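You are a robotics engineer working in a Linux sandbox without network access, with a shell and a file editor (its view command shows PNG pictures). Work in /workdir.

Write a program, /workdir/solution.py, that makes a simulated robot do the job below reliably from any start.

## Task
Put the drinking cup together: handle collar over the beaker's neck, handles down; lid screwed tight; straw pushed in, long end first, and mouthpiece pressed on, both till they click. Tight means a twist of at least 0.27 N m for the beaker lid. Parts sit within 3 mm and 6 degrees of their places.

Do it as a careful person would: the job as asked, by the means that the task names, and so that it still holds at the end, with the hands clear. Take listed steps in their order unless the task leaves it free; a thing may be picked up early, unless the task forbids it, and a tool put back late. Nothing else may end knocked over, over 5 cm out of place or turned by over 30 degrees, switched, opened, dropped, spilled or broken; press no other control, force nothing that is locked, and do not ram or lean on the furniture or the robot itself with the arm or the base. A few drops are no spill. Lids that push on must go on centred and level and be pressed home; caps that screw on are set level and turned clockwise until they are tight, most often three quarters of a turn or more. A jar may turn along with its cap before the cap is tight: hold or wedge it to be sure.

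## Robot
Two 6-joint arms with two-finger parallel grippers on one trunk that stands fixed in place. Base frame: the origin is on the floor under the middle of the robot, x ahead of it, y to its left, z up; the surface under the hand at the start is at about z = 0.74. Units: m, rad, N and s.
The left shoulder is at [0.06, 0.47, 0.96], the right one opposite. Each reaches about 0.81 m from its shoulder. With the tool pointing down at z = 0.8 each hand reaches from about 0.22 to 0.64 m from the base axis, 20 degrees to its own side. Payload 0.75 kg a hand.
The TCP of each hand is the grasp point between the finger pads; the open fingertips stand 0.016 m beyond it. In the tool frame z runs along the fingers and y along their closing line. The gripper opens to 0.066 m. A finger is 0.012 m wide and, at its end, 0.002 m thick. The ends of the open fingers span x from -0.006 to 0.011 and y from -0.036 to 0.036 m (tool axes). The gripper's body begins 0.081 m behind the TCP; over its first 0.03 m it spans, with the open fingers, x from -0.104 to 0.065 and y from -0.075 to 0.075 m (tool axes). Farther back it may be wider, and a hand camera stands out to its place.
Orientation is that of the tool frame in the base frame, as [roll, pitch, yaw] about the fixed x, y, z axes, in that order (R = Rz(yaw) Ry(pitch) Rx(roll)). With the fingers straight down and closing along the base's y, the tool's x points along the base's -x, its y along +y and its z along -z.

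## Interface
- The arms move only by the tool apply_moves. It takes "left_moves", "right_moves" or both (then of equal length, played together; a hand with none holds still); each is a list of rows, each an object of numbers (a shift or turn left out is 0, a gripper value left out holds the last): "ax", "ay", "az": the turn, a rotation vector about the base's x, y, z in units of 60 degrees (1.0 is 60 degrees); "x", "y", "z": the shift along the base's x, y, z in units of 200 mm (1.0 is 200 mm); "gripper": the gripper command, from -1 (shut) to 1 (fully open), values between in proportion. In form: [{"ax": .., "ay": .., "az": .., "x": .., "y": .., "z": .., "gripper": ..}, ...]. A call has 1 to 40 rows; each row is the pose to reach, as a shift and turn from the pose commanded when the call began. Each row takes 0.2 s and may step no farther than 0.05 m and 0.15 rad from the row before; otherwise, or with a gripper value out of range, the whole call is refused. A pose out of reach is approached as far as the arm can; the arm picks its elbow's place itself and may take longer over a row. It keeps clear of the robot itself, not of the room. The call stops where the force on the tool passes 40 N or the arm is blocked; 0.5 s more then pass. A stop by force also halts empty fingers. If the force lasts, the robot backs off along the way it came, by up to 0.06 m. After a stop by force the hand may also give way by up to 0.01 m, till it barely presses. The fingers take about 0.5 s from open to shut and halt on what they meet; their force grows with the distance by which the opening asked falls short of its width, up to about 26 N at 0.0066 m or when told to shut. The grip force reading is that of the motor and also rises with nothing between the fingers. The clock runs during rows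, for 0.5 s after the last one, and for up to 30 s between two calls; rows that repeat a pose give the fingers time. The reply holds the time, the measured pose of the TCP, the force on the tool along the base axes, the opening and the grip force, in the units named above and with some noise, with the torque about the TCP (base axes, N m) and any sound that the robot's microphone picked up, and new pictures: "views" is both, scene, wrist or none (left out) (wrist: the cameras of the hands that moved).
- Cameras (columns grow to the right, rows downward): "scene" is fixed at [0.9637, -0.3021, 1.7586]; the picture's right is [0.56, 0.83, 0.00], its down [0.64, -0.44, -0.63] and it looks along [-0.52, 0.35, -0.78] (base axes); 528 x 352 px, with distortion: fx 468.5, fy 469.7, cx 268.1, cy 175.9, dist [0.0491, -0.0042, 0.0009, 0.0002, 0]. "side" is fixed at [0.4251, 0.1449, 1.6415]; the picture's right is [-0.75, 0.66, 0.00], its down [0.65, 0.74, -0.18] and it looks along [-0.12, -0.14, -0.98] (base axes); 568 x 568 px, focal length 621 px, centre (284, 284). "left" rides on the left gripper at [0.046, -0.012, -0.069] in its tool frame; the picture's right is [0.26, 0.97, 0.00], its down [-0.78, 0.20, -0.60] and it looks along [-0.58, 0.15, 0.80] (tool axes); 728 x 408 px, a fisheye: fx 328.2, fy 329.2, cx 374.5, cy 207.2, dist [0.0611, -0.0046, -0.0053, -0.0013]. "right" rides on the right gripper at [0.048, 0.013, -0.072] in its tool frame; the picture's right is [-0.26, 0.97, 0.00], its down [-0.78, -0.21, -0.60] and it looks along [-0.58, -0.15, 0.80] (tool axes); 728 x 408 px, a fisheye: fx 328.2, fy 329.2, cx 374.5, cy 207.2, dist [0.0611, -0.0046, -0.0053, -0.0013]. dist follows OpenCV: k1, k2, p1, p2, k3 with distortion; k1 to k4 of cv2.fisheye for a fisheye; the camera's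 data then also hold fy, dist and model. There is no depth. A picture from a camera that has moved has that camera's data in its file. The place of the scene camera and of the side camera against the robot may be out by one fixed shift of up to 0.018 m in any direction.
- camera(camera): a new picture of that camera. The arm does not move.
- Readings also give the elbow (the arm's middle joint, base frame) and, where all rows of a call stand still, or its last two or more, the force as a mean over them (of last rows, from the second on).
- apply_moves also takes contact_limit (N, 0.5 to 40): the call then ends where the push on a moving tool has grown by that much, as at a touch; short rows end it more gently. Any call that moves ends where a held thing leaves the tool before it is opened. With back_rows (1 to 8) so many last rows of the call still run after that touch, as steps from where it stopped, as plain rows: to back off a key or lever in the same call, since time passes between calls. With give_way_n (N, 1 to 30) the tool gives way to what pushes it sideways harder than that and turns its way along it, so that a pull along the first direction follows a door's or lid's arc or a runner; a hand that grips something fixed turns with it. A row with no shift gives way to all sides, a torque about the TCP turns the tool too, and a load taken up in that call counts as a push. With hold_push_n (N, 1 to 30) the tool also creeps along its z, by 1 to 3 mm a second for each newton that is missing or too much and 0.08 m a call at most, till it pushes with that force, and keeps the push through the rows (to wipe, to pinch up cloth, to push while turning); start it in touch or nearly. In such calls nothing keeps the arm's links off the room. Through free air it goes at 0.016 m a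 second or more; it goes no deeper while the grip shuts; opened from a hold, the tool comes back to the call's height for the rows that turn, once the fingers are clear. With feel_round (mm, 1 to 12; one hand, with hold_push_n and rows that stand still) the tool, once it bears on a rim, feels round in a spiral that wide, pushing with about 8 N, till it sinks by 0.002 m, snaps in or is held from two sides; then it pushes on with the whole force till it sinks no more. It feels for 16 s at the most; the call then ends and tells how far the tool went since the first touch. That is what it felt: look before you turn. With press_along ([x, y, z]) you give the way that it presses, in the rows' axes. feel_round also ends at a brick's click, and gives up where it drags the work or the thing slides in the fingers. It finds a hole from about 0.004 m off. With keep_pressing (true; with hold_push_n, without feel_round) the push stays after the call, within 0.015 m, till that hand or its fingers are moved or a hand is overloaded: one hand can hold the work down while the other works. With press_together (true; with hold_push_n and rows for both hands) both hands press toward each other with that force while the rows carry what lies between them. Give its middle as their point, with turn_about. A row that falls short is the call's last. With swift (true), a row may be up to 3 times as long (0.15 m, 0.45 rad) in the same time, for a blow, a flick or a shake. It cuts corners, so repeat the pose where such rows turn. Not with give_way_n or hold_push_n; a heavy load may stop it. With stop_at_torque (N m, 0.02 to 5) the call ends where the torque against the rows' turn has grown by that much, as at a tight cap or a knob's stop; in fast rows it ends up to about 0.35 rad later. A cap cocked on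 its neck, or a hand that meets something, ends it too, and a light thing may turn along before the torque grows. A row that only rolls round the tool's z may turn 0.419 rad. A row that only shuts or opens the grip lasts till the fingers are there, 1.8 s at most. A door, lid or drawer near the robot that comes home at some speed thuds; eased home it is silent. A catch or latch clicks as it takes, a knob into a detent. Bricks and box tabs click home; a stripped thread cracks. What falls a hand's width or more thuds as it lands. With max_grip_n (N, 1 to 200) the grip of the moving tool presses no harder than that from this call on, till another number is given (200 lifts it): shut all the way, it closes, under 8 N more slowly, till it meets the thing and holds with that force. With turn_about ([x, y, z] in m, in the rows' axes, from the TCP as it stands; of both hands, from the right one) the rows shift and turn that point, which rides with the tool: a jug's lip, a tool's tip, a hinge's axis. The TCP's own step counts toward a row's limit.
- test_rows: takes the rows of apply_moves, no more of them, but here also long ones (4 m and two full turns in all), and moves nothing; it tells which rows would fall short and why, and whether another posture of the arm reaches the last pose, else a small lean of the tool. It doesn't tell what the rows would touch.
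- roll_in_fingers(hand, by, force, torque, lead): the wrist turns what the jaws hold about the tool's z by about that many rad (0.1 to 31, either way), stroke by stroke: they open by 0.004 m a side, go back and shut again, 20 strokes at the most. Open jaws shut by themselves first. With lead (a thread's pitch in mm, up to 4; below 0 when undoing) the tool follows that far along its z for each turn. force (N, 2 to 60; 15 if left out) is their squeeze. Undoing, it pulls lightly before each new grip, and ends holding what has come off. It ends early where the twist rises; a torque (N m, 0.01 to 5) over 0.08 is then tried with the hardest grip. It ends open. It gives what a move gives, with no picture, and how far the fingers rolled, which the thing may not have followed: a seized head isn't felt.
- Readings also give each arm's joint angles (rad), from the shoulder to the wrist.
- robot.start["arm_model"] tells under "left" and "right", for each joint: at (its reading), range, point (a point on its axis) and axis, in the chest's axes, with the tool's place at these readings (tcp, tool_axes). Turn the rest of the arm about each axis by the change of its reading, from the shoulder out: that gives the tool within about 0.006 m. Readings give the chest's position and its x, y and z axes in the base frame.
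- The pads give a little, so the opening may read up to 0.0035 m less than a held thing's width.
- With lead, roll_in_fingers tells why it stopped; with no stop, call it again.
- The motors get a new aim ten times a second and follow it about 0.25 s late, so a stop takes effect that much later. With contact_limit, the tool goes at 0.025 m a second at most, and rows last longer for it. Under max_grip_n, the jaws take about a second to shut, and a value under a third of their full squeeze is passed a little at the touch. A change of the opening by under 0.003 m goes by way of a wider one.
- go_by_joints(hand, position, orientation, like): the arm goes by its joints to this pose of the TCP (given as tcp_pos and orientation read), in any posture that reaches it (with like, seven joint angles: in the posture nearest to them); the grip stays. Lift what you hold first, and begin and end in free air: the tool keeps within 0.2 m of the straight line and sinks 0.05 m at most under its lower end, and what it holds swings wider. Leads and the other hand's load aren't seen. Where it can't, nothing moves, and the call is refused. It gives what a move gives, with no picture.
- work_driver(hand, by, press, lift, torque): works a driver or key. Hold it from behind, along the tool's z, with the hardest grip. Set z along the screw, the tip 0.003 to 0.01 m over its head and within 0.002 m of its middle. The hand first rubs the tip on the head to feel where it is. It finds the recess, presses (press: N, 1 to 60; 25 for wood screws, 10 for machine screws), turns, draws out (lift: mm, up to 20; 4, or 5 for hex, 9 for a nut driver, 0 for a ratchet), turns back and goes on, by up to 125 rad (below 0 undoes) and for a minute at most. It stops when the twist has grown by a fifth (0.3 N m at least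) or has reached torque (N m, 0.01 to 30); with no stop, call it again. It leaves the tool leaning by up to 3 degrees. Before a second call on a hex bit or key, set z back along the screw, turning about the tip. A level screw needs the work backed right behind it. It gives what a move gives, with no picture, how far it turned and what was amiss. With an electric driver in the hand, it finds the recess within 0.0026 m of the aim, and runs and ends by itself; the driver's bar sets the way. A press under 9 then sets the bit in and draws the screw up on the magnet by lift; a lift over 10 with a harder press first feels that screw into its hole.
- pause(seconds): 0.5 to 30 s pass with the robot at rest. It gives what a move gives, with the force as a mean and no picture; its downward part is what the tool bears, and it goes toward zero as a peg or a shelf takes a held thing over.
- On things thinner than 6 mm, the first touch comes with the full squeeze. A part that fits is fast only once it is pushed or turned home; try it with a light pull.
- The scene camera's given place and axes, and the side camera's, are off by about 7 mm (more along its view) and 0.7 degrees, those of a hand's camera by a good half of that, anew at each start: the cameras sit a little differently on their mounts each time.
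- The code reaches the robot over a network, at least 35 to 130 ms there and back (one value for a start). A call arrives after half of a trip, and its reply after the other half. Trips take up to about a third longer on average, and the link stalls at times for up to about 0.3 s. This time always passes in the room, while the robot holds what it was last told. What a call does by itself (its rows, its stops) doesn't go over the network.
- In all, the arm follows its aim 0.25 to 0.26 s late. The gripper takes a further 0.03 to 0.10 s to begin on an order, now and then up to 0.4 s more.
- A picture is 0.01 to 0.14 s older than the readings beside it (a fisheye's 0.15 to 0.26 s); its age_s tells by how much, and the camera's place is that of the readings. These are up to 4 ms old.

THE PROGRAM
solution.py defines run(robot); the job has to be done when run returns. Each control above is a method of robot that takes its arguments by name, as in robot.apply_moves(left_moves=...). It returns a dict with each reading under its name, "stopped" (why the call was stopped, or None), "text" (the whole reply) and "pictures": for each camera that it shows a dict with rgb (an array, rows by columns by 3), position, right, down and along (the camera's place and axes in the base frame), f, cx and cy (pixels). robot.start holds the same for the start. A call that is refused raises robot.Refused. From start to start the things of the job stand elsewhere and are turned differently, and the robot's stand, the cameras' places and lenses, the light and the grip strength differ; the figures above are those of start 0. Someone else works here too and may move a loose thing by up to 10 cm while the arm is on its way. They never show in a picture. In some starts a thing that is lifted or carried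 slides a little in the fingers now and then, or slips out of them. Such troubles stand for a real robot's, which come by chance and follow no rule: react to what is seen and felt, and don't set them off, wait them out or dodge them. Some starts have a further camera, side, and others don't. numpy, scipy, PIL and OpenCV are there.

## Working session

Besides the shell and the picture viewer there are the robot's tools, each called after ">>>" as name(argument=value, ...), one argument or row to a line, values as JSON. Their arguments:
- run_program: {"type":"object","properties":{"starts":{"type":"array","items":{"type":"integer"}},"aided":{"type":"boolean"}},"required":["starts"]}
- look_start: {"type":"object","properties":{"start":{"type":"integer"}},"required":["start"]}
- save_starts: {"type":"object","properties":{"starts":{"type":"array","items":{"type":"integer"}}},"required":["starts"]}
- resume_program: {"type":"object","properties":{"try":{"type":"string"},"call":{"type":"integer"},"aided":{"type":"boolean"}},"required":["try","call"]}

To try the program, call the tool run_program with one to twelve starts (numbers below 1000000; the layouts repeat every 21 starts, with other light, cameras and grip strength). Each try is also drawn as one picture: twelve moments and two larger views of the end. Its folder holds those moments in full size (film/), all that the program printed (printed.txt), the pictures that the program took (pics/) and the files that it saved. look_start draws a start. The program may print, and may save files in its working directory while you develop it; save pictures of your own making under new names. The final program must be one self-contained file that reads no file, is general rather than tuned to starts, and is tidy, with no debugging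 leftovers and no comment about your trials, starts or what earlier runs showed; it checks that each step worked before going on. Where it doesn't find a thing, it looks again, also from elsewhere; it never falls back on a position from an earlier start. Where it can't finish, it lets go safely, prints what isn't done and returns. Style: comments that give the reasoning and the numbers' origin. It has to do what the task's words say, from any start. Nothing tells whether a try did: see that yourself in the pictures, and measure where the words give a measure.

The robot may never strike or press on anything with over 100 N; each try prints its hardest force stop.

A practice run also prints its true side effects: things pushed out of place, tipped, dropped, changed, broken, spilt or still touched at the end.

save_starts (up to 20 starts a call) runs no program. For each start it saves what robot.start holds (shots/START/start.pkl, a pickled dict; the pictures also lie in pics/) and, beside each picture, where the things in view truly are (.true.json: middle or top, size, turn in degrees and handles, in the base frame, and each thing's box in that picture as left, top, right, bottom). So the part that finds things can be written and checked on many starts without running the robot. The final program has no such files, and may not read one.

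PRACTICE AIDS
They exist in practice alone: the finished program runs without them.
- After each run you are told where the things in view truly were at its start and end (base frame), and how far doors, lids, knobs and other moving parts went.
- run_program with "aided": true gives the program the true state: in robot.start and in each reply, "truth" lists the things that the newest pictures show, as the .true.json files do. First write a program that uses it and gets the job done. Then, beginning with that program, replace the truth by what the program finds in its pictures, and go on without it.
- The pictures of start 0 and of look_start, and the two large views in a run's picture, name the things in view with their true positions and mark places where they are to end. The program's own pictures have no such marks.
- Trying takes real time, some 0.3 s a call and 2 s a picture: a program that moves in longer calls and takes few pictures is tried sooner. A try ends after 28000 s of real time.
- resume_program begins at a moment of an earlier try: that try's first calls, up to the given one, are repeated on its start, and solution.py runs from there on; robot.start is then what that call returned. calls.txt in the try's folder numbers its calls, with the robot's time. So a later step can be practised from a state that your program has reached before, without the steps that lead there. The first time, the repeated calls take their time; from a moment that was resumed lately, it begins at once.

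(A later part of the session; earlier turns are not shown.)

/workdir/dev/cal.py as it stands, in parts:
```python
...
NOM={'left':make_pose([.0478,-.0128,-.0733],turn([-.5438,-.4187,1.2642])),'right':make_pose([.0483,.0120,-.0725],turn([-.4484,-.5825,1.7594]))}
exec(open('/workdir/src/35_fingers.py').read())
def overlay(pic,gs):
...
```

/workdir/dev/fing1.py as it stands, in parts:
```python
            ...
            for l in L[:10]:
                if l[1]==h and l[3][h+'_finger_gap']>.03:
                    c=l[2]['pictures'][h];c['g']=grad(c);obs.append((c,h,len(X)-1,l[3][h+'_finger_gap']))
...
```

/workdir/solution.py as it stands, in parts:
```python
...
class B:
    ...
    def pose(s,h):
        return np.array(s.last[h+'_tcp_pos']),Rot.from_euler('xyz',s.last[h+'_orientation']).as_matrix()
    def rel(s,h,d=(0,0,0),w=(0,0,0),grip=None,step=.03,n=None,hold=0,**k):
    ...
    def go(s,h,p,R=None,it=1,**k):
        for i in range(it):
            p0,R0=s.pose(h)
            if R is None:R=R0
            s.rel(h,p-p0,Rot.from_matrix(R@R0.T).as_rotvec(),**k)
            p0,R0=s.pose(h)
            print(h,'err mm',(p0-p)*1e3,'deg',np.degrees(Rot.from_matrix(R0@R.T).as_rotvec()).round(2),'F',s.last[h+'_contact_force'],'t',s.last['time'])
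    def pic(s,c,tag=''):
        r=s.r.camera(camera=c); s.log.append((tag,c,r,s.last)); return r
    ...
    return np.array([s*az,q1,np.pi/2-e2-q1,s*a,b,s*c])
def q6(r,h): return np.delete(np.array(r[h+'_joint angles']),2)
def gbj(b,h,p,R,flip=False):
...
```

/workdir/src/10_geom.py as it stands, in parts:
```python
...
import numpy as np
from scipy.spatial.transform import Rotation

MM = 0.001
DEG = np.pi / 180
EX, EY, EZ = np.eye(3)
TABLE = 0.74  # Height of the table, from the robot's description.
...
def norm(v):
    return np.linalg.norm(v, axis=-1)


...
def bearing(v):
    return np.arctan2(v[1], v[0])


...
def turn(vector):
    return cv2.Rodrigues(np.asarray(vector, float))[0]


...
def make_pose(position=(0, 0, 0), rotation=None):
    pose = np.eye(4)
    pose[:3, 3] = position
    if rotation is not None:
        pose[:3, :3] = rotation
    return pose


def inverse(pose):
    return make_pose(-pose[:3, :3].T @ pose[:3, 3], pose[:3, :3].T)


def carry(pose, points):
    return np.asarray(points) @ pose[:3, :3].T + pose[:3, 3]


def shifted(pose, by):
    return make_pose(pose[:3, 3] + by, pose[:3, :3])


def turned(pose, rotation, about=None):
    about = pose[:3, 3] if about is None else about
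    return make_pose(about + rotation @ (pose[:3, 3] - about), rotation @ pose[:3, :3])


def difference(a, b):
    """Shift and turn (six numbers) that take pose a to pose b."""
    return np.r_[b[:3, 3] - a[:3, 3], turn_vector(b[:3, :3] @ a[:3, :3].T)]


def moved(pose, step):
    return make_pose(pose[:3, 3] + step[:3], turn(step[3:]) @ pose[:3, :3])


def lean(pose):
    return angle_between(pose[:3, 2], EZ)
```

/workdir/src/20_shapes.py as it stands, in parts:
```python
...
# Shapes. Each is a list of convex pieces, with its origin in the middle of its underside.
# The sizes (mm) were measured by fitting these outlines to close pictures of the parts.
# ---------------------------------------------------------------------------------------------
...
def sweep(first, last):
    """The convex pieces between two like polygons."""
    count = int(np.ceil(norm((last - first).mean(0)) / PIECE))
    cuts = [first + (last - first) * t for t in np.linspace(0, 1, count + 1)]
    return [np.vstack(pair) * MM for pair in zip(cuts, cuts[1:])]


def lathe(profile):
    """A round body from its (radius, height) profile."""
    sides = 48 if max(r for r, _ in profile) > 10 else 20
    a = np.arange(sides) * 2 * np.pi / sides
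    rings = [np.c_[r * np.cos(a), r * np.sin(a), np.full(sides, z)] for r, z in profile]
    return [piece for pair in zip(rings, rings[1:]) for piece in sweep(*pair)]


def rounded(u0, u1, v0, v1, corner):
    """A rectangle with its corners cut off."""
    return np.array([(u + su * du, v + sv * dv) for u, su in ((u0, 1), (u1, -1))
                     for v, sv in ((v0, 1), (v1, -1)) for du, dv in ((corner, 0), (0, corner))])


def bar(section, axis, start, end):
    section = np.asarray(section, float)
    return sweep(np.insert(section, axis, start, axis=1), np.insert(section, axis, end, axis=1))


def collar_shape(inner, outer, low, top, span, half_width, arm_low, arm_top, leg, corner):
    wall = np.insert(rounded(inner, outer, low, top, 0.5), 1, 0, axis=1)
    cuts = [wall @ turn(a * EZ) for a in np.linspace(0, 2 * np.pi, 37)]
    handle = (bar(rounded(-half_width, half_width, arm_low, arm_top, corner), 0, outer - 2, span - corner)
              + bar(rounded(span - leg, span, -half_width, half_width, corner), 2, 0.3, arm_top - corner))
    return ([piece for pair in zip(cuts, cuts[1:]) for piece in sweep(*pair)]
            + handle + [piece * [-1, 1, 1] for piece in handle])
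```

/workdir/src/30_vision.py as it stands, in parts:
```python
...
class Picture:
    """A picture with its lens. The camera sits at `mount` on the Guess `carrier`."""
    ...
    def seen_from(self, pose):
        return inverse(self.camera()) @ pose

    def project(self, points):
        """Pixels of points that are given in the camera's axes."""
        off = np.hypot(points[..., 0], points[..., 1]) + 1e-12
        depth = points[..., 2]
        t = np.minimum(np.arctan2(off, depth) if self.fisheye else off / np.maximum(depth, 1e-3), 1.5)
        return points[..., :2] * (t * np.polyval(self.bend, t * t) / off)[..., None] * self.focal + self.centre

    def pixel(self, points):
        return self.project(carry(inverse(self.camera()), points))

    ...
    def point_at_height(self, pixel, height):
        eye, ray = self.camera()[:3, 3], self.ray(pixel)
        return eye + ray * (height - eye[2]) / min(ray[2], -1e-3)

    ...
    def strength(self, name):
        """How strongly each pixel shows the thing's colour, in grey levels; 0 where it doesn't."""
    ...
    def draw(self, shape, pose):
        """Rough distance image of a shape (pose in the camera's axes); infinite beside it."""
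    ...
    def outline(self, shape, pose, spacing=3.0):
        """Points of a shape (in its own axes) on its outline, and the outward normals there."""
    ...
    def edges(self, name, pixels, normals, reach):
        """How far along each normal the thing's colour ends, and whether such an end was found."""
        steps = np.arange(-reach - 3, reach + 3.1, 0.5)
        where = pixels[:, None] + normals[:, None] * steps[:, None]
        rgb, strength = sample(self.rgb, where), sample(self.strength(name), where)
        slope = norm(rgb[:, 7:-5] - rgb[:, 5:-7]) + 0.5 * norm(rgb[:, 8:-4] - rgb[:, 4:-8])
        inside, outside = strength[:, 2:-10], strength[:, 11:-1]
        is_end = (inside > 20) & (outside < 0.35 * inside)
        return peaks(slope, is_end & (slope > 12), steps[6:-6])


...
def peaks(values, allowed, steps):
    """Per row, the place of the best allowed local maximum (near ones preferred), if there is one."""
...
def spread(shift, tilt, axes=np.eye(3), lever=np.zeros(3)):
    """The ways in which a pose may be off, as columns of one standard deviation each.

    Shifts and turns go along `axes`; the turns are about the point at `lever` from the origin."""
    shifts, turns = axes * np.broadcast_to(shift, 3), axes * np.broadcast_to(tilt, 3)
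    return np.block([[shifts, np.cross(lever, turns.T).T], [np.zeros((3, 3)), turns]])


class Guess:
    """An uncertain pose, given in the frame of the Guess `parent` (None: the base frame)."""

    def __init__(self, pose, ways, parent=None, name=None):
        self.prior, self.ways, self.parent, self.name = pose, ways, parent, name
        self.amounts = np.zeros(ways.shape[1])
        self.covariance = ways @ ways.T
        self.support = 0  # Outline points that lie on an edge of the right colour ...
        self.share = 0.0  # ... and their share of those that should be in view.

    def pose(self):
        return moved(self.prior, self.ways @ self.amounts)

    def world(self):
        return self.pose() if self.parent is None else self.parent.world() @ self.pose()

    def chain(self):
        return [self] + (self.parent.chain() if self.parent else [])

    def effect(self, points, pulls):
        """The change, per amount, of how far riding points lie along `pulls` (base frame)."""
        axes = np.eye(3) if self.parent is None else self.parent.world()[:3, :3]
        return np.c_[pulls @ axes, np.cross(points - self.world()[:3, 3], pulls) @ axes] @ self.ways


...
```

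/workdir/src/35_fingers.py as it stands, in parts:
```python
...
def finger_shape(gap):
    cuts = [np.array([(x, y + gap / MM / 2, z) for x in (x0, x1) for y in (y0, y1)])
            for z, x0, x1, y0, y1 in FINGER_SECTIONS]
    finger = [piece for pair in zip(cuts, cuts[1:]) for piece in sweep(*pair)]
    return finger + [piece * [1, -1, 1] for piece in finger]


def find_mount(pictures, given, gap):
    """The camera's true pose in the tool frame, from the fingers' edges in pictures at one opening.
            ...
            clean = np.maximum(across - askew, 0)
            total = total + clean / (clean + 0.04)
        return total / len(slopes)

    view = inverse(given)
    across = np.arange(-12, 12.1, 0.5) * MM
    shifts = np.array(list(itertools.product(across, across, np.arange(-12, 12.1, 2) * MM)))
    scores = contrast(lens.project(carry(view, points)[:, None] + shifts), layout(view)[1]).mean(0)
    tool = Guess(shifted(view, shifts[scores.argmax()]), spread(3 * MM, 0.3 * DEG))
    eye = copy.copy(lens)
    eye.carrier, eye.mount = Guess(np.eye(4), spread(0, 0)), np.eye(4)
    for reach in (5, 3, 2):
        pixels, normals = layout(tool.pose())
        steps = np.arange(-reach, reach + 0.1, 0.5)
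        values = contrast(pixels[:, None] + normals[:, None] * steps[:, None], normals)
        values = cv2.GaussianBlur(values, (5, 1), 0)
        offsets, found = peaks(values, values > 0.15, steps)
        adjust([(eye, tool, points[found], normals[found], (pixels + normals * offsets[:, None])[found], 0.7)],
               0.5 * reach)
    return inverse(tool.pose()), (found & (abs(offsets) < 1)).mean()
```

```bash
cd /workdir; cp src/30_vision.py dev/30_vision_old.py; cp src/20_shapes.py dev/20_shapes_old.py
python3 - <<'E'
s=open('src/20_shapes.py').read()
s=s[:s.index('def collar_shape')]+'''def collar_shape():
    """A ring with two L-shaped handles along x. It stands on the handles' ends."""
    wall = np.insert(rounded(27.15, 34.3, 49.4, 61.5, 0.5), 1, 0, axis=1)
    cuts = [wall @ turn(a * EZ) for a in np.linspace(0, 2 * np.pi, 37)]
    handle = (bar(rounded(-11, 11, 51.7, 60.3, 1.7), 0, 32, 64.5)
              + bar(rounded(56.1, 66.2, -11, 11, 1.7), 2, 0.8, 58.6))
    return ([piece for pair in zip(cuts, cuts[1:]) for piece in sweep(*pair)]
            + handle + [piece * [-1, 1, 1] for piece in handle])


SHAPES = {
    # The beaker's grey foot hardly differs from the table, so only the white body is fitted.
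    "beaker": lathe([(29, 8.5), (29, 68.3), (32, 68.3), (32, 71.9), (26.5, 71.9), (26.5, 98.4)]),
    "collar": collar_shape(),
    "lid": lathe([(30.9, 0.8), (30.9, 16.4), (29.2, 18.3), (8.5, 18.3), (8.5, 26.4)]),
    "holder": bar(rounded(-30.1, 30.1, 1.2, 23.5, 0.5), 0, -38, 38),
    "straw": lathe([(4.03, 0), (4.03, 92.4), (7.05, 92.4), (7.05, 105.8), (4.05, 105.8), (4.05, 131.7)]),
    "mouthpiece": lathe([(7.4, 0), (7.45, 14.9), (5.1, 21.1), (5.5, 27), (4.1, 29)]),
}
POINTS = {name: np.unique(np.vstack(shape).round(5), axis=0) for name, shape in SHAPES.items()}
POINTS["beaker"] = np.vstack([POINTS["beaker"]] + lathe([(37, 0), (37, 6)]))
HEIGHT = {name: points[:, 2].max() for name, points in POINTS.items()}

# The ways in which each thing can rest on the table, as a turn (degrees) about its x.
RESTS = {"beaker": (0,), "collar": (0, 65, 180), "lid": (0,), "holder": (0,),
         "straw": (88,), "mouthpiece": (0, 90)}
# Where the straw (in a hole) and the mouthpiece (over a peg) stand in the holder.
IN_HOLDER = {"straw": np.array([-22, 0, 2]) * MM, "mouthpiece": np.array([22, 0, 24]) * MM}
# Height of each part's underside over the beaker's in the finished cup.
SEAT = {"collar": 22.5 * MM, "lid": 84 * MM, "straw": 18 * MM, "mouthpiece": 140 * MM}


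def resting(name, place, yaw=0.0, tip=0):
    """The pose of a thing on the table with its middle over `place`."""
    rotation = turn(yaw * EZ) @ turn(tip * DEG * EX)
    middle = rotation[:, 2] * HEIGHT[name] / 2
    lowest = (POINTS[name] @ rotation[2]).min() if tip else 0
    return make_pose([place[0] - middle[0], place[1] - middle[1], TABLE - lowest], rotation)


def middle_of(name, pose):
    return carry(pose, EZ * HEIGHT[name] / 2)


'''
open('src/20_shapes.py','w').write(s)

s=open('src/30_vision.py').read()
s=s[:s.index('class Guess')]+'''class Unknowns:
    """Numbers that a fit has to find, each scaled so that its prior is a standard normal.

    The groups (slices) in `jumpy` have long tails: mostly small, but now and then large."""

    def __init__(self, count, jumpy=()):
        self.values, self.covariance, self.jumpy = np.zeros(count), np.eye(count), jumpy

    def stiffness(self):
        stiffness = np.ones(len(self.values))
        for group in self.jumpy:
            stiffness[group] = 1 / (1 + self.values[group] @ self.values[group] / 6)
        return stiffness


class Guess:
    """An uncertain pose in the frame of the Guess `parent` (None: the base frame).

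    `ways` tells how the unknowns shift and turn it."""

    def __init__(self, pose, ways, unknowns, parent=None, name=None):
        self.prior, self.ways, self.unknowns, self.parent, self.name = pose, ways, unknowns, parent, name
        self.expected = 0  # Points of its outline that should be in view ...
        self.support = 0  # ... and those that lie on an edge of the right colour.

    def pose(self):
        return moved(self.prior, self.ways @ self.unknowns.values)

    def world(self):
        return self.pose() if self.parent is None else self.parent.world() @ self.pose()

    def chain(self):
        return [self] + (self.parent.chain() if self.parent else [])

    def share(self):
        return self.support / max(self.expected, 1)

    def effect(self, points, pulls):
        """The change, per unknown, of how far riding points lie along `pulls` (base frame)."""
        axes = np.eye(3) if self.parent is None else self.parent.world()[:3, :3]
        return np.c_[pulls @ axes, np.cross(points - self.world()[:3, 3], pulls) @ axes] @ self.ways


def independent(*entries):
    """Guesses, from (pose, ways, name), whose errors have nothing to do with each other."""
    ways = block_diag(*[entry[1] for entry in entries])
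    unknowns = Unknowns(ways.shape[1])
    return [Guess(pose, ways[6 * i:6 * i + 6], unknowns, name=name) for i, (pose, _, name) in enumerate(entries)]


def adjust(matches, tolerance):
    """Sets the unknowns so that model points meet their pixels along the normals.

    A match is (picture, guess, points, normals, pixels, noise). Each gets a small free offset
    as well, because blur and glare make a thing look about 0.2 pixels larger or smaller."""
    unknowns = matches[0][1].unknowns
    count = len(unknowns.values)
    state = np.r_[unknowns.values, np.zeros(len(matches))]
    for _ in range(5):
        stiffness = np.r_[unknowns.stiffness(), np.ones(len(matches))]
        normal_matrix, gradient = np.diag(stiffness), stiffness * state
        for index, (picture, guess, points, normals, pixels, noise) in enumerate(matches, count):
            camera = picture.camera()
            world = carry(guess.world(), points)
            local = carry(inverse(camera), world)
            flat = picture.project(local)
            slopes = (picture.project(local[:, None] + 1e-6 * np.eye(3)) - flat[:, None]) / 1e-6
            pulls = (slopes * normals[:, None]).sum(2) @ camera[:3, :3].T
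            rows = np.zeros((len(points), len(state)))
            rows[:, index] = 0.2
            for sign, chain in ((1, guess.chain()), (-1, picture.carrier.chain())):
                for link in chain:
                    rows[:, :count] += sign * link.effect(world, pulls)
            miss = ((flat - pixels) * normals).sum(1) + 0.2 * state[index]
            weight = 1 / (noise * (1 + (miss / tolerance) ** 2)) ** 2
            normal_matrix += rows.T @ (rows * weight[:, None])
            gradient += rows.T @ (miss * weight)
        covariance = np.linalg.inv(normal_matrix)
        state = state - covariance @ gradient
        unknowns.values, unknowns.covariance = state[:count], covariance[:count, :count]


def covers(picture, guesses):
    """For each guess, where in the picture something nearer hides it (with a few pixels to spare)."""
    drawn = {g.name: picture.draw(SHAPES[g.name], picture.seen_from(g.world())) for g in guesses}
    wider = {name: cv2.erode(image, np.ones((7, 7))) for name, image in drawn.items()}
    blinds = cv2.erode(picture.blinds, np.ones((7, 7)))
    result = []
    for guess in guesses:
        # Distances are those of the pieces' middles, so in doubt a thing counts as hidden.
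        # What stands in the holder is seen against it, though.
        hidden = blinds < wider[guess.name] + 12 * MM
        for name, image in wider.items():
            if name != guess.name:
                hidden |= image < wider[guess.name] + (0 if name == "holder" else 12 * MM)
        result.append(hidden)
    return result


def fit_edges(pictures, guesses, reaches=(9, 5, 3, 2)):
    """Draws the outlines of the guesses onto the edges, looking less far (pixels) each time."""
    for reach in reaches:
        matches = []
        for guess in guesses:
            guess.support = guess.expected = 0
        for picture in pictures:
            for guess, hidden in zip(guesses, covers(picture, guesses)):
                pose = picture.seen_from(guess.world())
                points, normals = picture.outline(SHAPES[guess.name], pose)
                if not len(points):
                    continue
                pixels = picture.project(carry(pose, points))
                free = ~hidden[tuple(np.rint(pixels).astype(int).T[::-1])]
                offsets, found, doubt = picture.edges(guess.name, pixels, normals, reach)
                use = free & found
                guess.support += (use & (abs(offsets) < 1.3)).sum()
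                guess.expected += (free & ~doubt).sum()
                if use.sum() >= 8:
                    # Neighbouring points err alike: all of them count as about 30 independent ones.
                    noise = 0.15 * reach * np.sqrt(1 + use.sum() / 30)
                    matches.append((picture, guess, points[use], normals[use],
                                    (pixels + normals * offsets[:, None])[use], noise))
        if matches:
            adjust(matches, 0.6 * reach)


def slide(picture, name, pose, hidden, reach):
    """The shift (pixels) that best lays a silhouette on a patch of its colour, and how well (to 1)."""
    inside = np.isfinite(picture.draw(SHAPES[name], picture.seen_from(pose))).astype(np.uint8)
    area = cv2.countNonZero(inside)
    if area < 20:
        return np.zeros(2), 0.0
    around = cv2.dilate(inside, np.ones((9, 9)))
    x, y, w, h = cv2.boundingRect(around)
    box = np.s_[y:y + h, x:x + w]
    pattern = 2 * inside[box].astype(np.float32) - around[box]
    window = np.s_[y:y + h + 2 * reach, x:x + w + 2 * reach]
    coloured, unknown = (np.pad(image, reach)[window].astype(np.float32)
                         for image in (picture.mask(name), hidden & ~picture.mask(name)))
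    score = cv2.matchTemplate(coloured, pattern, cv2.TM_CCORR)
    shown = area - cv2.matchTemplate(unknown, inside[box].astype(np.float32), cv2.TM_CCORR)
    far = norm(np.moveaxis(np.indices(score.shape), 0, -1) - reach) / reach
    _, best, _, at = cv2.minMaxLoc(score / (0.7 * shown + 0.3 * area) * (1 - 0.1 * far))
    return np.array(at) - reach, best


def fit_blobs(pictures, guesses, reach):
    """Brings the guesses near enough to the patches of their colours for fit_edges to take over."""
    matches = []
    for picture in pictures:
        for guess, hidden in zip(guesses, covers(picture, guesses)):
            shift, quality = slide(picture, guess.name, guess.world(), hidden, reach)
            shown = picture.within(picture.pixel(carry(guess.world(), POINTS[guess.name])))
            if quality > 0.45 and shown.mean() > 0.4:
                middle = np.tile(POINTS[guess.name][shown].mean(0), (2, 1))
                pixels = picture.pixel(carry(guess.world(), middle)) + shift
                matches.append((picture, guess, middle, np.eye(2), pixels, 1.5))
    if matches:
        adjust(matches, 3 * reach)


def on_work_area(point):
    """The part of the table that the hands can reach, in front of the robot's base plate."""
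    return 0.15 < point[0] < 0.85 and abs(point[1]) < 0.45


def patches(picture, name):
    """Places on the table where a patch of the thing's colour has about the thing's size."""
    mask = cv2.morphologyEx(picture.mask(name).astype(np.uint8), cv2.MORPH_OPEN, np.ones((2, 2)))
    _, _, stats, centres = cv2.connectedComponentsWithStats(cv2.morphologyEx(mask, cv2.MORPH_CLOSE, np.ones((5, 5))))
    places = []
    for area, centre in zip(stats[1:, cv2.CC_STAT_AREA], centres[1:]):
        level = middle_of(name, resting(name, (0, 0), tip=RESTS[name][0]))[2]
        place = picture.point_at_height(centre, level)
        if area >= 15 and on_work_area(place):
            pose = picture.seen_from(resting(name, place, tip=RESTS[name][0]))
            ratio = area / max(np.isfinite(picture.draw(SHAPES[name], pose)).sum(), 1)
            if 0.25 < ratio < 3.5:
                places.append((abs(np.log(ratio)), place))
    return [place for _, place in sorted(places, key=lambda item: item[0])[:4]]


def search(picture, name, camera_ways):
    """The pose of a thing that rests anywhere on the table in this picture, or None."""
    picture = copy.copy(picture)
    carrier = picture.carrier.world()
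    hidden = np.isfinite(picture.blinds)
    starts = []
    for place, tip in itertools.product(patches(picture, name), RESTS[name]):
        full_turn = 360 if tip % 180 else 180 if name in ("collar", "holder") else 1
        for yaw in range(0, full_turn, 12):
            pose = resting(name, place, yaw * DEG, tip)
            shift, quality = slide(picture, name, pose, hidden, 40)
            middle = middle_of(name, pose)
            middle = picture.point_at_height(picture.pixel(middle) + shift, middle[2])
            starts.append((quality, resting(name, middle, yaw * DEG, tip)))
    fits = []
    for quality, pose in sorted(starts, key=lambda item: -item[0])[:5]:
        if quality > 0.25:
            picture.carrier, guess = independent((carrier, camera_ways, None), (pose, on_table(10 * MM, 10 * DEG), name))
            fit_edges([picture], [guess], (12, 9, 6, 4, 3, 2))
            _, quality = slide(picture, name, guess.pose(), hidden, 1)
            if guess.support >= 18 and guess.share() > 0.65 and quality > 0.5:
                fits.append((guess.share() + quality, guess.pose()))
    return max(fits, key=lambda item: item[0])[1] if fits else None


def on_table(shift, yaw):
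    return spread([shift, shift, 0], [0, 0, yaw])


'''
s=s.replace('''        """How far along each normal the thing's colour ends, and whether such an end was found."""''','''        """How far along each normal the thing's colour ends, whether such an end was found, and
        where none can be told because a like colour goes on outside."""''')
s=s.replace('''        return peaks(slope, is_end & (slope > 12), steps[6:-6])''','''        offsets, found = peaks(slope, is_end & (slope > 12), steps[6:-6])
        # Only white has its like in the background: walls and windows.
        return offsets, found, ~found & (strength[:, -1] > 20) & (name == "beaker")''')
open('src/30_vision.py','w').write(s)
s=open('src/35_fingers.py').read()
s=s.replace('''    tool = Guess(shifted(view, shifts[scores.argmax()]), spread(3 * MM, 0.3 * DEG))
    eye = copy.copy(lens)
    eye.carrier, eye.mount = Guess(np.eye(4), spread(0, 0)), np.eye(4)
''','''    eye = copy.copy(lens)
    eye.mount = np.eye(4)
    eye.carrier, tool = independent((np.eye(4), spread(0, 0), None),
                                    (shifted(view, shifts[scores.argmax()]), spread(3 * MM, 0.3 * DEG), None))
''')
open('src/35_fingers.py','w').write(s)
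E
sed -i 's/^from scipy.spatial.transform/from scipy.linalg import block_diag\nfrom scipy.spatial.transform/' src/10_geom.py
cat > src/40_arm.py <<'E'
# ---------------------------------------------------------------------------------------------
# The arms
# ---------------------------------------------------------------------------------------------

class Setback(Exception):
    """A step went wrong; the state has to be looked at anew before it is tried again."""


OPEN = 66 * MM
# Link lengths and the kink of the upper arm, worked out from robot.start["arm_model"].
UPPER_ARM, FOREARM, HAND, KINK = 0.3059, 0.3, 0.1997, 0.1959
HAND_AXES = np.array([[0, 0, 1], [0, 1, 0], [-1, 0, 0]])  # Of the tool, with the wrist straight.
# How far an arm's truth may lie from its readings: six joint zeros, the pose of its base, the
# pose of its tool. The sizes come from comparing readings with pictures.
ARM_ERRORS = np.r_[0.02, 0.015, 0.015, 0.05, 0.03, 0.06,
                   [4 * MM] * 3, [0.007] * 3, [0.5 * MM] * 3, [0.004] * 3]
# Joint stiffness, N m per rad, from the force readings against the lag behind the command.
STIFFNESS = np.array([150, 265, 227, 40, 37, 10.4])


class Arm:
    """One arm. Poses that go in and out are true ones, by the errors estimated so far."""

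    def __init__(self, robot, name):
        self.robot, self.name = robot, name
        self.side = 1 if name == "right" else -1  # The arms mirror each other.
        model = robot.start["arm_model"][name]
        self.shoulder = np.round(robot.start["chest position"], 2) + model["point"][1]
        self.limits = np.delete(model["range"], 2, axis=0)  # The third joint is a dummy.
        self.errors = np.zeros(len(ARM_ERRORS))
        self.mount = self.grey = None
        self.sounds = []
        self.read(robot.start)
        self.aim = self.joints.copy()  # The joint angles last commanded.
        self.lag_trim = np.zeros((2, 6))

    def read(self, reply):
        self.reply = reply
        self.read_pose = make_pose(reply[self.name + "_tcp_pos"],
                                   Rotation.from_euler("xyz", reply[self.name + "_orientation"]).as_matrix())
        # The pose is given with more digits than the joint angles are.
        self.joints = self.backward(self.read_pose)
        if self.joints is None or min(self.joints[2], self.joints[4]) < 0.15:
            self.joints = np.delete(reply[self.name + "_joint angles"], 2)
        self.gap = reply[self.name + "_finger_gap"]
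        self.force = np.array(reply[self.name + "_contact_force"])
        self.torque = np.array(reply[self.name + "_wrist_torque"])

    def forward(self, q):
        waist = turn(self.side * q[0] * EZ)
        upper = waist @ turn((q[1] + KINK - np.pi / 2) * EY)
        fore = waist @ turn((q[1] + q[2] - np.pi / 2) * EY)
        tool = fore @ turn(self.side * q[3] * EX) @ turn(q[4] * EY) @ turn(self.side * q[5] * EX) @ HAND_AXES
        return make_pose(self.shoulder + UPPER_ARM * upper[:, 0] + FOREARM * fore[:, 0] + HAND * tool[:, 2], tool)

    def backward(self, pose):
        """Joint angles with the elbow up and the wrist bent down, or None if out of reach."""
        wrist = pose[:3, 3] - HAND * pose[:3, 2] - self.shoulder
        span = norm(wrist)
        if not 0.1 < span < UPPER_ARM + FOREARM:
            return None
        rise = np.arcsin(wrist[2] / span)
        upper = rise + np.arccos((UPPER_ARM ** 2 + span ** 2 - FOREARM ** 2) / (2 * UPPER_ARM * span))
        fore = rise - np.arccos((FOREARM ** 2 + span ** 2 - UPPER_ARM ** 2) / (2 * FOREARM * span))
        m = (turn(bearing(wrist) * EZ) @ turn(-fore * EY)).T @ pose[:3, :3] @ HAND_AXES.T
        return np.array([self.side * bearing(wrist), np.pi / 2 - KINK - upper, upper + KINK - fore,
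                         self.side * np.arctan2(m[1, 0], -m[2, 0]), np.arccos(np.clip(m[0, 0], -1, 1)),
                         self.side * np.arctan2(m[0, 1], m[0, 2])])

    def mountings(self, errors):
        """The errors of the base and of the tool as poses, to go before and after the arm's own."""
        base = moved(make_pose(self.shoulder), errors[6:12]) @ make_pose(-self.shoulder)
        return base, moved(np.eye(4), errors[12:])

    def pose_at(self, joints, errors=None):
        errors = self.errors if errors is None else errors
        base, tool = self.mountings(errors)
        return base @ self.forward(joints + errors[:6]) @ tool

    def pose(self):
        return self.pose_at(self.joints)

    def error_effects(self):
        """How the true pose changes with each of the errors."""
        pose = self.pose()
        return np.array([difference(pose, self.pose_at(self.joints, self.errors + step)) / 1e-5
                         for step in 1e-5 * np.eye(len(self.errors))]).T

    def joints_for(self, pose):
        """The readings at which the tool is truly at `pose`, or None if it can't go there."""
        base, tool = self.mountings(self.errors)
        joints = self.backward(inverse(base) @ pose @ inverse(tool))
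        if joints is None:
            return None
        joints = joints - self.errors[:6]
        within = (joints > self.limits[:, 0] + 0.1).all() and (joints < self.limits[:, 1] - 0.1).all()
        # With the elbow or the wrist straight, the arm stalls instead of following its rows.
        return joints if within and joints[2] > 0.35 and joints[4] > 0.15 else None

    def strain(self, pose):
        """0 for an easy pose, growing toward a straight elbow or wrist or a joint's end."""
        q = self.joints_for(pose)
        if q is None:
            return np.inf
        tight = np.maximum([(0.95 - q[2]) / 0.3, (0.55 - q[4]) / 0.2, (q[4] - 1.9) / 0.15,
                            (abs(q[3]) - 0.6) / 0.9, (abs(q[5]) - 1.6) / 1.0], 0)
        return tight @ tight

    def lags(self, joints):
        """Reading less command for a joint that has moved up (row 0) or down (row 1) its scale.

        Weight and friction, both growing with the arm's reach, as measured on free moves."""
        reach = norm((self.forward(joints)[:3, 3] - self.shoulder)[:2])
        return self.lag_trim + np.array([[-0.0015, 0.0045, -0.002, -0.002, -0.003, -0.002],
                                         [0.0015, 0.068 * reach, 0.015, 0.002, 0.007, 0.002]])

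    def aims_for(self, path):
        """The commands under which the joints, lagging as they do, pass along `path`."""
        aims, last, lag = [], self.joints, self.joints - self.aim
        for joints in path:
            up, down = self.lags(joints)
            change = joints - last
            moves = abs(change) > 0.0008  # Half a step of the joints' encoders.
            lag = np.where(moves, np.where(change > 0, up, down), lag)
            last = np.where(moves, joints, last)
            aims.append(joints - lag)
        return aims

    def play(self, aims, opening=None, **options):
        """Commands these joint angles one after another; returns why it stopped, if it did."""
        fine = [self.aim]
        for aim in aims:
            step = difference(self.forward(fine[-1]), self.forward(aim))
            count = int(max(norm(step[:3]) / 0.04, norm(step[3:]) / 0.12)) + 1  # A row's limits.
            fine += list(np.linspace(fine[-1], aim, count + 1)[1:])
        for first in range(1, len(fine), 24):
            origin, rows = self.forward(self.aim), []
            for aim in fine[first:first + 24]:
                step = difference(origin, self.forward(aim)) / np.repeat([0.2, 60 * DEG], 3)
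                rows.append(dict(zip(("x", "y", "z", "ax", "ay", "az"), step.tolist())))
                if opening is not None:
                    rows[-1]["gripper"] = float(np.clip(2 * opening / OPEN - 1, -1, 1))
                self.aim = aim
            self.read(self.robot.apply_moves(**{self.name + "_moves": rows}, **options))
            self.sounds += [line for line in self.reply["text"].splitlines() if "sound" in line or "heard" in line]
            if self.reply["stopped"] or "out of reach" in self.reply["text"]:
                self.aim = self.joints - self.lags(self.joints).mean(0)
                return self.reply["stopped"] or "out of reach"
        return None

    def line(self, target, step):
        """Joint angles along the straight way to a pose."""
        start = self.pose()
        way = difference(start, target)
        count = int(max(norm(way[:3]), norm(way[3:]) * 0.12) / step) + 1
        path = [self.joints_for(moved(start, way * (i + 1) / count)) for i in range(count)]
        if any(joints is None for joints in path):
            raise Setback(f"the {self.name} hand can't reach that far")
        return path

    def move(self, target, step=12 * MM, opening=None):
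        """Goes straight to a pose, by `step` a row."""
        stop = self.play(self.aims_for(self.line(target, step)), opening)
        if stop:
            raise Setback(f"the {self.name} hand was stopped: {stop}")

    def settle(self, target, point=np.zeros(3), tolerance=0.5 * MM, tries=6):
        """Nudges the free hand until `point` (tool axes) is where `target` has it.

        The joints stick and slip by about a millimetre, so this may take a few goes. Height
        matters less than the place sideways."""
        for _ in range(tries):
            pose = self.pose()
            miss = carry(target, point) - carry(pose, point)
            askew = norm(difference(pose, target)[3:])
            if norm(miss * [1, 1, 0.35]) < tolerance and askew < 0.8 * DEG:
                return
            self.move(shifted(pose, miss) if askew < 0.4 * DEG else target)

    def swing(self, target):
        """Goes by the joints through free air. This also makes the commanded pose known again."""
        joints = self.joints_for(target)
        if joints is None:
            raise Setback(f"the {self.name} hand can't reach that far")
        aim = self.aims_for([joints])[0]
        pose = self.forward(aim)
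        try:
            self.read(self.robot.go_by_joints(
                hand=self.name, position=pose[:3, 3].tolist(), like=np.insert(aim, 2, 0).tolist(),
                orientation=Rotation.from_matrix(pose[:3, :3]).as_euler("xyz").tolist()))
        except self.robot.Refused as refusal:
            raise Setback(f"the {self.name} hand can't go there: {refusal}") from None
        self.aim = aim
        if self.reply["stopped"]:
            self.aim = self.joints - self.lags(self.joints).mean(0)
            raise Setback(f"the {self.name} hand was stopped: {self.reply['stopped']}")

    def jaws(self, opening, **options):
        self.play([self.aim] * 2, opening, **options)

    def down(self, position, tilt=0.0, heading=None):
        """A pose with the fingers down, leaning by `tilt` toward `heading` (default: straight out)."""
        heading = bearing(np.asarray(position) - self.shoulder) if heading is None else heading
        return make_pose(position, turn(heading * EZ) @ turn((np.pi - tilt) * EY))


E
cat > src/50_world.py <<'E'
# ---------------------------------------------------------------------------------------------
# What is known of the room
# ---------------------------------------------------------------------------------------------

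def root(covariance):
    values, vectors = np.linalg.eigh(covariance)
    return vectors * np.sqrt(np.maximum(values, 0))


def box(x, y, z):
    return bar(list(itertools.product(x, y)), 2, *z)


# The hand behind its fingers (tool axes, mm): rail, bracket, camera and wrist.
HAND_BOXES = (((-45, 35), (-75, 75), (-125, -66)), ((-108, -40), (-28, 28), (-130, -78)),
              ((30, 66), (-30, 30), (-110, -60)), ((-35, 35), (-35, 35), (-230, -125)))
HAND_SHAPE = [piece for limits in HAND_BOXES for piece in box(*limits)]


class World:
    """One Kalman filter over both arms' errors and all things' poses.

    Each picture ties a hand to the things that it shows, and the things stand on a level table
    of known height. So the arms calibrate themselves as they look, and both come to agree on
    where things are."""

    def __init__(self, robot):
        self.robot = robot
        self.arms = {name: Arm(robot, name) for name in ("left", "right")}
        self.poses, self.parents = {}, {}  # A thing rides on the table (None), a hand or a thing.
        self.seen, self.missing = set(), set()  # In the last look; not where they should be.
        sizes = {**dict.fromkeys(self.arms, len(ARM_ERRORS)), **dict.fromkeys(SHAPES, 6)}
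        ends = np.cumsum(list(sizes.values()))
        self.blocks = {name: slice(end - size, end) for (name, size), end in zip(sizes.items(), ends)}
        self.covariance = np.zeros((ends[-1], ends[-1]))
        for name in self.arms:
            self.covariance[self.blocks[name], self.blocks[name]] = np.diag(ARM_ERRORS ** 2)
        self.last_joints = {name: arm.joints for name, arm in self.arms.items()}

    def pose(self, name):
        if name is None:
            return np.eye(4)
        if name in self.arms:
            return self.arms[name].pose()
        return self.pose(self.parents[name]) @ self.poses[name]

    def place(self, name):
        return self.pose(name)[:3, 3]

    def put(self, name, pose, parent, ways):
        """Forgets a thing's past; it is now at `pose` (base frame) and rides on `parent`."""
        self.poses[name], self.parents[name] = inverse(self.pose(parent)) @ pose, parent
        block = self.blocks[name]
        self.covariance[block] = self.covariance[:, block] = 0
        self.covariance[block, block] = ways @ ways.T
        self.missing.discard(name)

    def loosen(self, name, factor):
        """A thing may have been jolted: by `factor` times what it drifts between two looks."""
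        ways = factor * self.drift(name)
        self.covariance[self.blocks[name], self.blocks[name]] += ways @ ways.T

    def drift(self, name):
        if self.parents[name] is None:
            return on_table(0.6 * MM, 0.6 * DEG)
        if self.parents[name] in self.arms:  # It turns about the pads, most easily round their line.
            return spread([0.4 * MM, 0.2 * MM, 0.4 * MM], [0.3 * DEG, 0.7 * DEG, 0.3 * DEG],
                          lever=10 * MM * EZ - self.poses[name][:3, 3])
        return spread(0.15 * MM, 0.3 * DEG)

    def picture(self, arm, data=None):
        data = data or self.robot.camera(camera=arm.name)["pictures"][arm.name]
        blinds = finger_shape(arm.gap)
        for other in self.arms.values():
            if other is not arm:
                relative = inverse(arm.pose()) @ other.pose()
                blinds += [carry(relative, piece) for piece in finger_shape(other.gap) + HAND_SHAPE]
        return Picture(data, None, arm.mount, arm.grey, blinds)

    def fit(self, pictures, names):
        """Fits the named things in the pictures (by hand). Returns the guesses, and how their
        unknowns bear on the filter's state."""
        count = len(self.covariance)
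        drifts = np.zeros((count, count))
        for name in self.poses:
            drifts[self.blocks[name], self.blocks[name]] = self.drift(name)
        ways = np.c_[root(self.covariance), drifts]
        unknowns = Unknowns(2 * count, [slice(count + self.blocks[name].start, count + self.blocks[name].stop)
                                        for name in self.poses])
        guesses = {name: Guess(arm.pose(), arm.error_effects() @ ways[self.blocks[name]], unknowns)
                   for name, arm in self.arms.items()}
        guesses.update({name: Guess(pose, ways[self.blocks[name]], unknowns, name=name)
                        for name, pose in self.poses.items()})
        for name, parent in self.parents.items():
            guesses[name].parent = guesses.get(parent)
        for name, picture in pictures.items():
            picture.carrier = guesses[name]
        shown = [guesses[name] for name in names]
        fit_edges(pictures.values(), shown)
        if any(g.expected >= 20 and g.share() < 0.75 for g in shown):
            # Something is farther off than edges reach: go by the patches of colour first.
            plain = unknowns.values, sum(g.support for g in shown)
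            unknowns.values = np.zeros(2 * count)
            fit_blobs(pictures.values(), shown, 50)
            fit_edges(pictures.values(), shown, (14, 9, 9, 5, 3, 2))
            if sum(g.support for g in shown) < plain[1]:
                unknowns.values = plain[0]
                fit_edges(pictures.values(), shown, (5, 3, 2))
        return guesses, ways, unknowns

    def look(self, *arms, data=None):
        """Takes a picture with each of these hands and brings all that they show up to date."""
        for name, arm in self.arms.items():
            # Play and bending change the errors a little with every move.
            travel = min(norm(arm.joints - self.last_joints[name]), 1.0)
            joints = np.arange(6) + self.blocks[name].start
            self.covariance[joints, joints] += 0.0004 ** 2 + 0.002 ** 2 * travel
            self.last_joints[name] = arm.joints
        pictures = {arm.name: self.picture(arm, data and data[arm.name]) for arm in arms}
        names, searched = set(self.poses) - self.missing, set()
        while True:
            guesses, ways, unknowns = self.fit(pictures, sorted(names))
            wrong = [name for name in names if guesses[name].expected >= 12 and guesses[name].share() < 0.55]
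            if wrong:
                # One misplaced thing drags the fit of the others, so drop the worst and fit again.
                worst = min(wrong, key=lambda name: guesses[name].share())
                names.remove(worst)
                if guesses[worst].expected >= 30:
                    self.missing.add(worst)
                continue
            sought = [name for name in SHAPES if name not in searched and (name in self.missing or name not in self.poses)]
            searched.update(sought)
            found = [name for name in sought if self.refind(name, pictures)]
            if not found:
                break
            names.update(found, [name for name in self.poses if self.parents[name] in found])
        self.covariance = ways @ unknowns.covariance @ ways.T
        for name, arm in self.arms.items():
            arm.errors = arm.errors + ways[self.blocks[name]] @ unknowns.values
        for name in self.poses:
            self.poses[name] = guesses[name].pose()
        self.seen = {name for name in names if guesses[name].support >= 15}
        self.missing -= self.seen
        return pictures, guesses

    def refind(self, name, pictures):
        for picture in pictures.values():
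            carrier = picture.carrier
            pose = search(picture, name, root(carrier.ways @ carrier.unknowns.covariance @ carrier.ways.T))
            if pose is not None and name == "holder":
                pose = self.orient_holder(picture, pose)
            if pose is not None:
                self.put(name, pose, None, on_table(20 * MM, 6 * DEG))
                for part, spot in IN_HOLDER.items():
                    if name == "holder" and self.parents.get(part, name) == name:
                        self.put(part, pose @ make_pose(spot), name, spread([0.6 * MM, 0.6 * MM, 0.3 * MM], 1.5 * DEG))
                return True
        return False

    def orient_holder(self, picture, pose):
        """The block looks the same turned half round: what stands in it tells which way it is."""
        parts = [part for part in IN_HOLDER if self.parents.get(part, "holder") == "holder"]
        both = [pose, turned(pose, turn(np.pi * EZ))]
        scores = [sum(slide(picture, part, way @ make_pose(IN_HOLDER[part]), np.isfinite(picture.blinds), 5)[1]
                      for part in parts) for way in both]
        return both[np.argmax(scores)] if not parts or abs(scores[0] - scores[1]) > 0.25 else None


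E
cat > dev/hooks.py <<'E'
# ---- dev hooks ----
import os, pickle, time, traceback
np.set_printoptions(precision=1, suppress=True, linewidth=200)
_LOG = open('log.txt', 'w'); _S = {'n': 0, 'truth': {}, 'time': 0}
TN = {'beaker': 'drinking beaker', 'collar': 'handle collar', 'lid': 'beaker lid', 'straw': 'valve straw', 'mouthpiece': 'mouthpiece', 'holder': 'straw holder'}
def dbg(*a):
    _print(f"[{_S['n']} {_S['time']:.0f}s]", *a, file=_LOG); _LOG.flush()
_print = print
def print(*a):
    dbg('PRINT', *a)
    if not QUIET: _print(*a)
QUIET = True
class _Rec:
    def __init__(s, r):
        s._r = r; s.start = r.start; s.Refused = r.Refused; s.calls = []; s._note(r.start)
    def _note(s, rep):
        for t in rep.get('truth') or []: _S['truth'][t['name']] = dict(t, n=_S['n'])
        _S['time'] = rep.get('time', _S['time'])
    def __getattr__(s, k):
        def f(**kw):
            _S['n'] += 1
            try: rep = getattr(s._r, k)(**kw)
            except s.Refused as e:
                dbg('REFUSED', k, e); s.calls.append((k, kw, str(e))); raise
            s._note(rep)
            c = dict(rep); c['pictures'] = {n: dict(p, rgb=cv2.imencode('.png', p['rgb'])[1]) for n, p in (rep.get('pictures') or {}).items()}
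            s.calls.append((k, kw, c))
            for l in rep['text'].splitlines():
                if k != 'camera' and not l.startswith(('time', 'left_', 'right_', 'chest', 'left joints', 'right joints')): dbg('  TEXT', k, l)
            return rep
        return f
def _overlay(pic, gs):
    im = pic.rgb[..., ::-1].astype(np.uint8).copy()
    cs, _ = cv2.findContours(np.isfinite(pic.blinds).astype(np.uint8), cv2.RETR_LIST, cv2.CHAIN_APPROX_NONE); cv2.drawContours(im, cs, -1, (0, 110, 0), 1)
    for g, hid in zip(gs, covers(pic, gs)):
        T = pic.seen_from(g.world()); P, _ = pic.outline(SHAPES[g.name], T)
        for u in np.rint(pic.project(carry(T, P))).astype(int):
            if pic.within(u): im[u[1], u[0]] = (128, 0, 128) if hid[u[1], u[0]] else (0, 0, 255)
    return im
_look = World.look
def _look2(self, *arms, **kw):
    t0 = time.process_time(); out = _look(self, *arms, **kw); pics, gs = out
    os.makedirs('ov', exist_ok=True)
    for h, p in pics.items(): cv2.imwrite(f"ov/{_S['n']:04d}_{h}.jpg", _overlay(p, [gs[n] for n in self.poses]), [1, 92, cv2.IMWRITE_JPEG_SAMPLING_FACTOR, cv2.IMWRITE_JPEG_SAMPLING_FACTOR_444])
    s = ''
    for n in self.poses:
        g = gs[n]
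        if g.expected:
            s += f' {n[:3]} {g.support}/{g.expected}'
            t = _S['truth'].get(TN[n])
            if t and t['n'] >= _S['n'] - 1: s += str(np.rint((middle_of(n, self.pose(n)) - t['centre']) * 1e3).astype(int)) + (f"t{t['tilt']}/{lean(self.pose(n))/DEG:.0f}" if t['tilt'] or lean(self.pose(n)) > DEG else '')
    dbg('look', ''.join(a.name[0] for a in arms), s, 'MISSING ' + str(self.missing) if self.missing else '', f'{time.process_time()-t0:.1f}s')
    return out
World.look = _look2
_run = run
def run(robot):
    r = _Rec(robot)
    try: _run(r)
    except Exception:
        dbg(traceback.format_exc()); _print('CRASH', traceback.format_exc()[-300:])
    finally:
        if not os.environ.get('REPLAY'): pickle.dump((robot.start, r.calls), open('calls.pkl', 'wb'))
E
cat > dev/t1.py <<'E'
def begin(robot):
    w = World(robot); data = {}
    for arm in w.arms.values():
        d0 = robot.start['pictures'][arm.name]
        given = inverse(arm.read_pose) @ make_pose(d0['position'], Rotation.from_matrix(np.c_[d0['right'], d0['down'], d0['along']]).as_matrix())
        arm.swing(arm.down([0.27, -arm.side * 0.12, 1.03], 0, arm.side * 0.3))
        data[arm.name] = d1 = robot.camera(camera=arm.name)['pictures'][arm.name]
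        arm.grey = np.median(d1['rgb'][:200, 150:550].reshape(-1, 3), 0)
        arm.mount, sh = find_mount([Picture(d, None, given, arm.grey) for d in (d0, d1)], given, arm.gap); dbg('mount', sh)
    L, R = w.arms.values()
    w.look(L, data=data); w.look(R, data=data)
    for arm in (L, R):
        arm.swing(arm.down([0.36, -arm.side * 0.14, 0.99], 0.2)); w.look(arm)
    return w, L, R
E
cat > dev/t2.py <<'E'
def run(robot):
    w, L, R = begin(robot)
    for a in (L, R): dbg(a.errors * 1e3)
    rng = np.random.default_rng(0)
    base = L.down(w.place('beaker') + [0, 0, .16])
    R.swing(R.down([.28, -.17, .95], .4)); L.swing(shifted(base, EZ * .05)); w.look(L, R)
    for k in range(8):
        T = shifted(base, rng.normal(size=3) * .003)
        for i in range(5):
            q0 = L.joints; a0 = L.aim; qt = L.joints_for(T); L.move(T)
            dbg(k, difference(T, L.pose())[:3] * 1e3, 'want', (qt - q0) * 1e3, 'got', (L.joints - q0) * 1e3, 'lag', (L.joints - L.aim) * 1e3)
        w.look(L)
E
cat > dev/mk.sh <<'E'
#!/bin/bash
# usage: mk.sh [extra files]  -> dev build with hooks
cd /workdir; cat src/*.py "$@" dev/hooks.py > solution.py
E
chmod +x dev/mk.sh; dev/mk.sh dev/t1.py dev/t2.py
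```

```text
(no output)
```

>>> run_program(
  starts=[0],
  aided=true,
)

```text
start 0: the program ran to its end; ended at 50 s after 60 calls; force stops 0; side effects: none; picture: runs/006_start0/film.png
truly, at the start (base frame, m): drinking beaker middle [0.392, 0.052, 0.789], turned -74.0 degrees; handle collar middle [0.559, 0.17, 0.771], turned -169.0 degrees; beaker lid middle [0.4, 0.181, 0.753], turned -23.0 degrees; valve straw middle [0.468, -0.081, 0.808], turned -61.0 degrees; mouthpiece middle [0.49, -0.119, 0.778], turned -61.0 degrees; foam ball middle [0.476, -0.201, 0.772], turned -87.0 degrees; straw holder middle [0.479, -0.1, 0.756], turned -61.0 degrees; second target rod middle [0.552, -0.196, 0.774], turned to -0.0 degrees (shut 0.0, open 8.0); lid middle [0.58, 0.33, 0.9], turned -60.0 degrees; tumbler middle [0.445, 0.33, 0.786], turned -90.0 degrees; travel mug middle [0.58, 0.33, 0.816], turned -60.0 degrees; foam ball middle [0.641, -0.087, 0.772], turned -83.0 degrees; foam ball middle [0.508, -0.392, 0.773], turned -75.0 degrees; fifth target rod middle [0.567, -0.377, 0.774], turned to 0.0 degrees (shut 0.0, open 8.0); first target rod middle [0.701, -0.08, 0.774], turned to -0.0 degrees (shut 0.0, open 8.0)
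truly, at the end (base frame, m): drinking beaker middle [0.392, 0.052, 0.789], turned -74.0 degrees; handle collar middle [0.559, 0.17, 0.771], turned -169.0 degrees; beaker lid middle [0.4, 0.181, 0.753], turned -23.0 degrees; valve straw middle [0.468, -0.081, 0.808], turned -61.0 degrees; mouthpiece middle [0.49, -0.119, 0.778], turned -61.0 degrees; straw holder middle [0.479, -0.1, 0.756], turned -61.0 degrees; foam ball middle [0.476, -0.201, 0.772], turned -87.0 degrees; foam ball middle [0.641, -0.087, 0.772], turned -83.0 degrees; second target rod middle [0.552, -0.196, 0.774], turned to -0.0 degrees (shut 0.0, open 8.0); tumbler middle [0.445, 0.33, 0.786], turned -90.0 degrees; lid middle [0.58, 0.33, 0.9], turned -60.0 degrees; first target rod middle [0.701, -0.08, 0.774], turned to -0.0 degrees (shut 0.0, open 8.0); travel mug middle [0.58, 0.33, 0.816], turned -60.0 degrees; foam ball middle [0.508, -0.392, 0.773], turned -75.0 degrees; fifth target rod middle [0.567, -0.377, 0.774], turned to 0.0 degrees (shut 0.0, open 8.0)
truly, parts that move: second target rod turns from 0 (shut) to 8 (open) degrees: -0 at the start, -0 to -0 on the way, -0 at the end; fifth target rod turns from 0 (shut) to 8 (open) degrees: 0 at the start, 0 to 0 on the way, 0 at the end; first target rod turns from 0 (shut) to 8 (open) degrees: -0 at the start, -0 to -0 on the way, -0 at the end
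```

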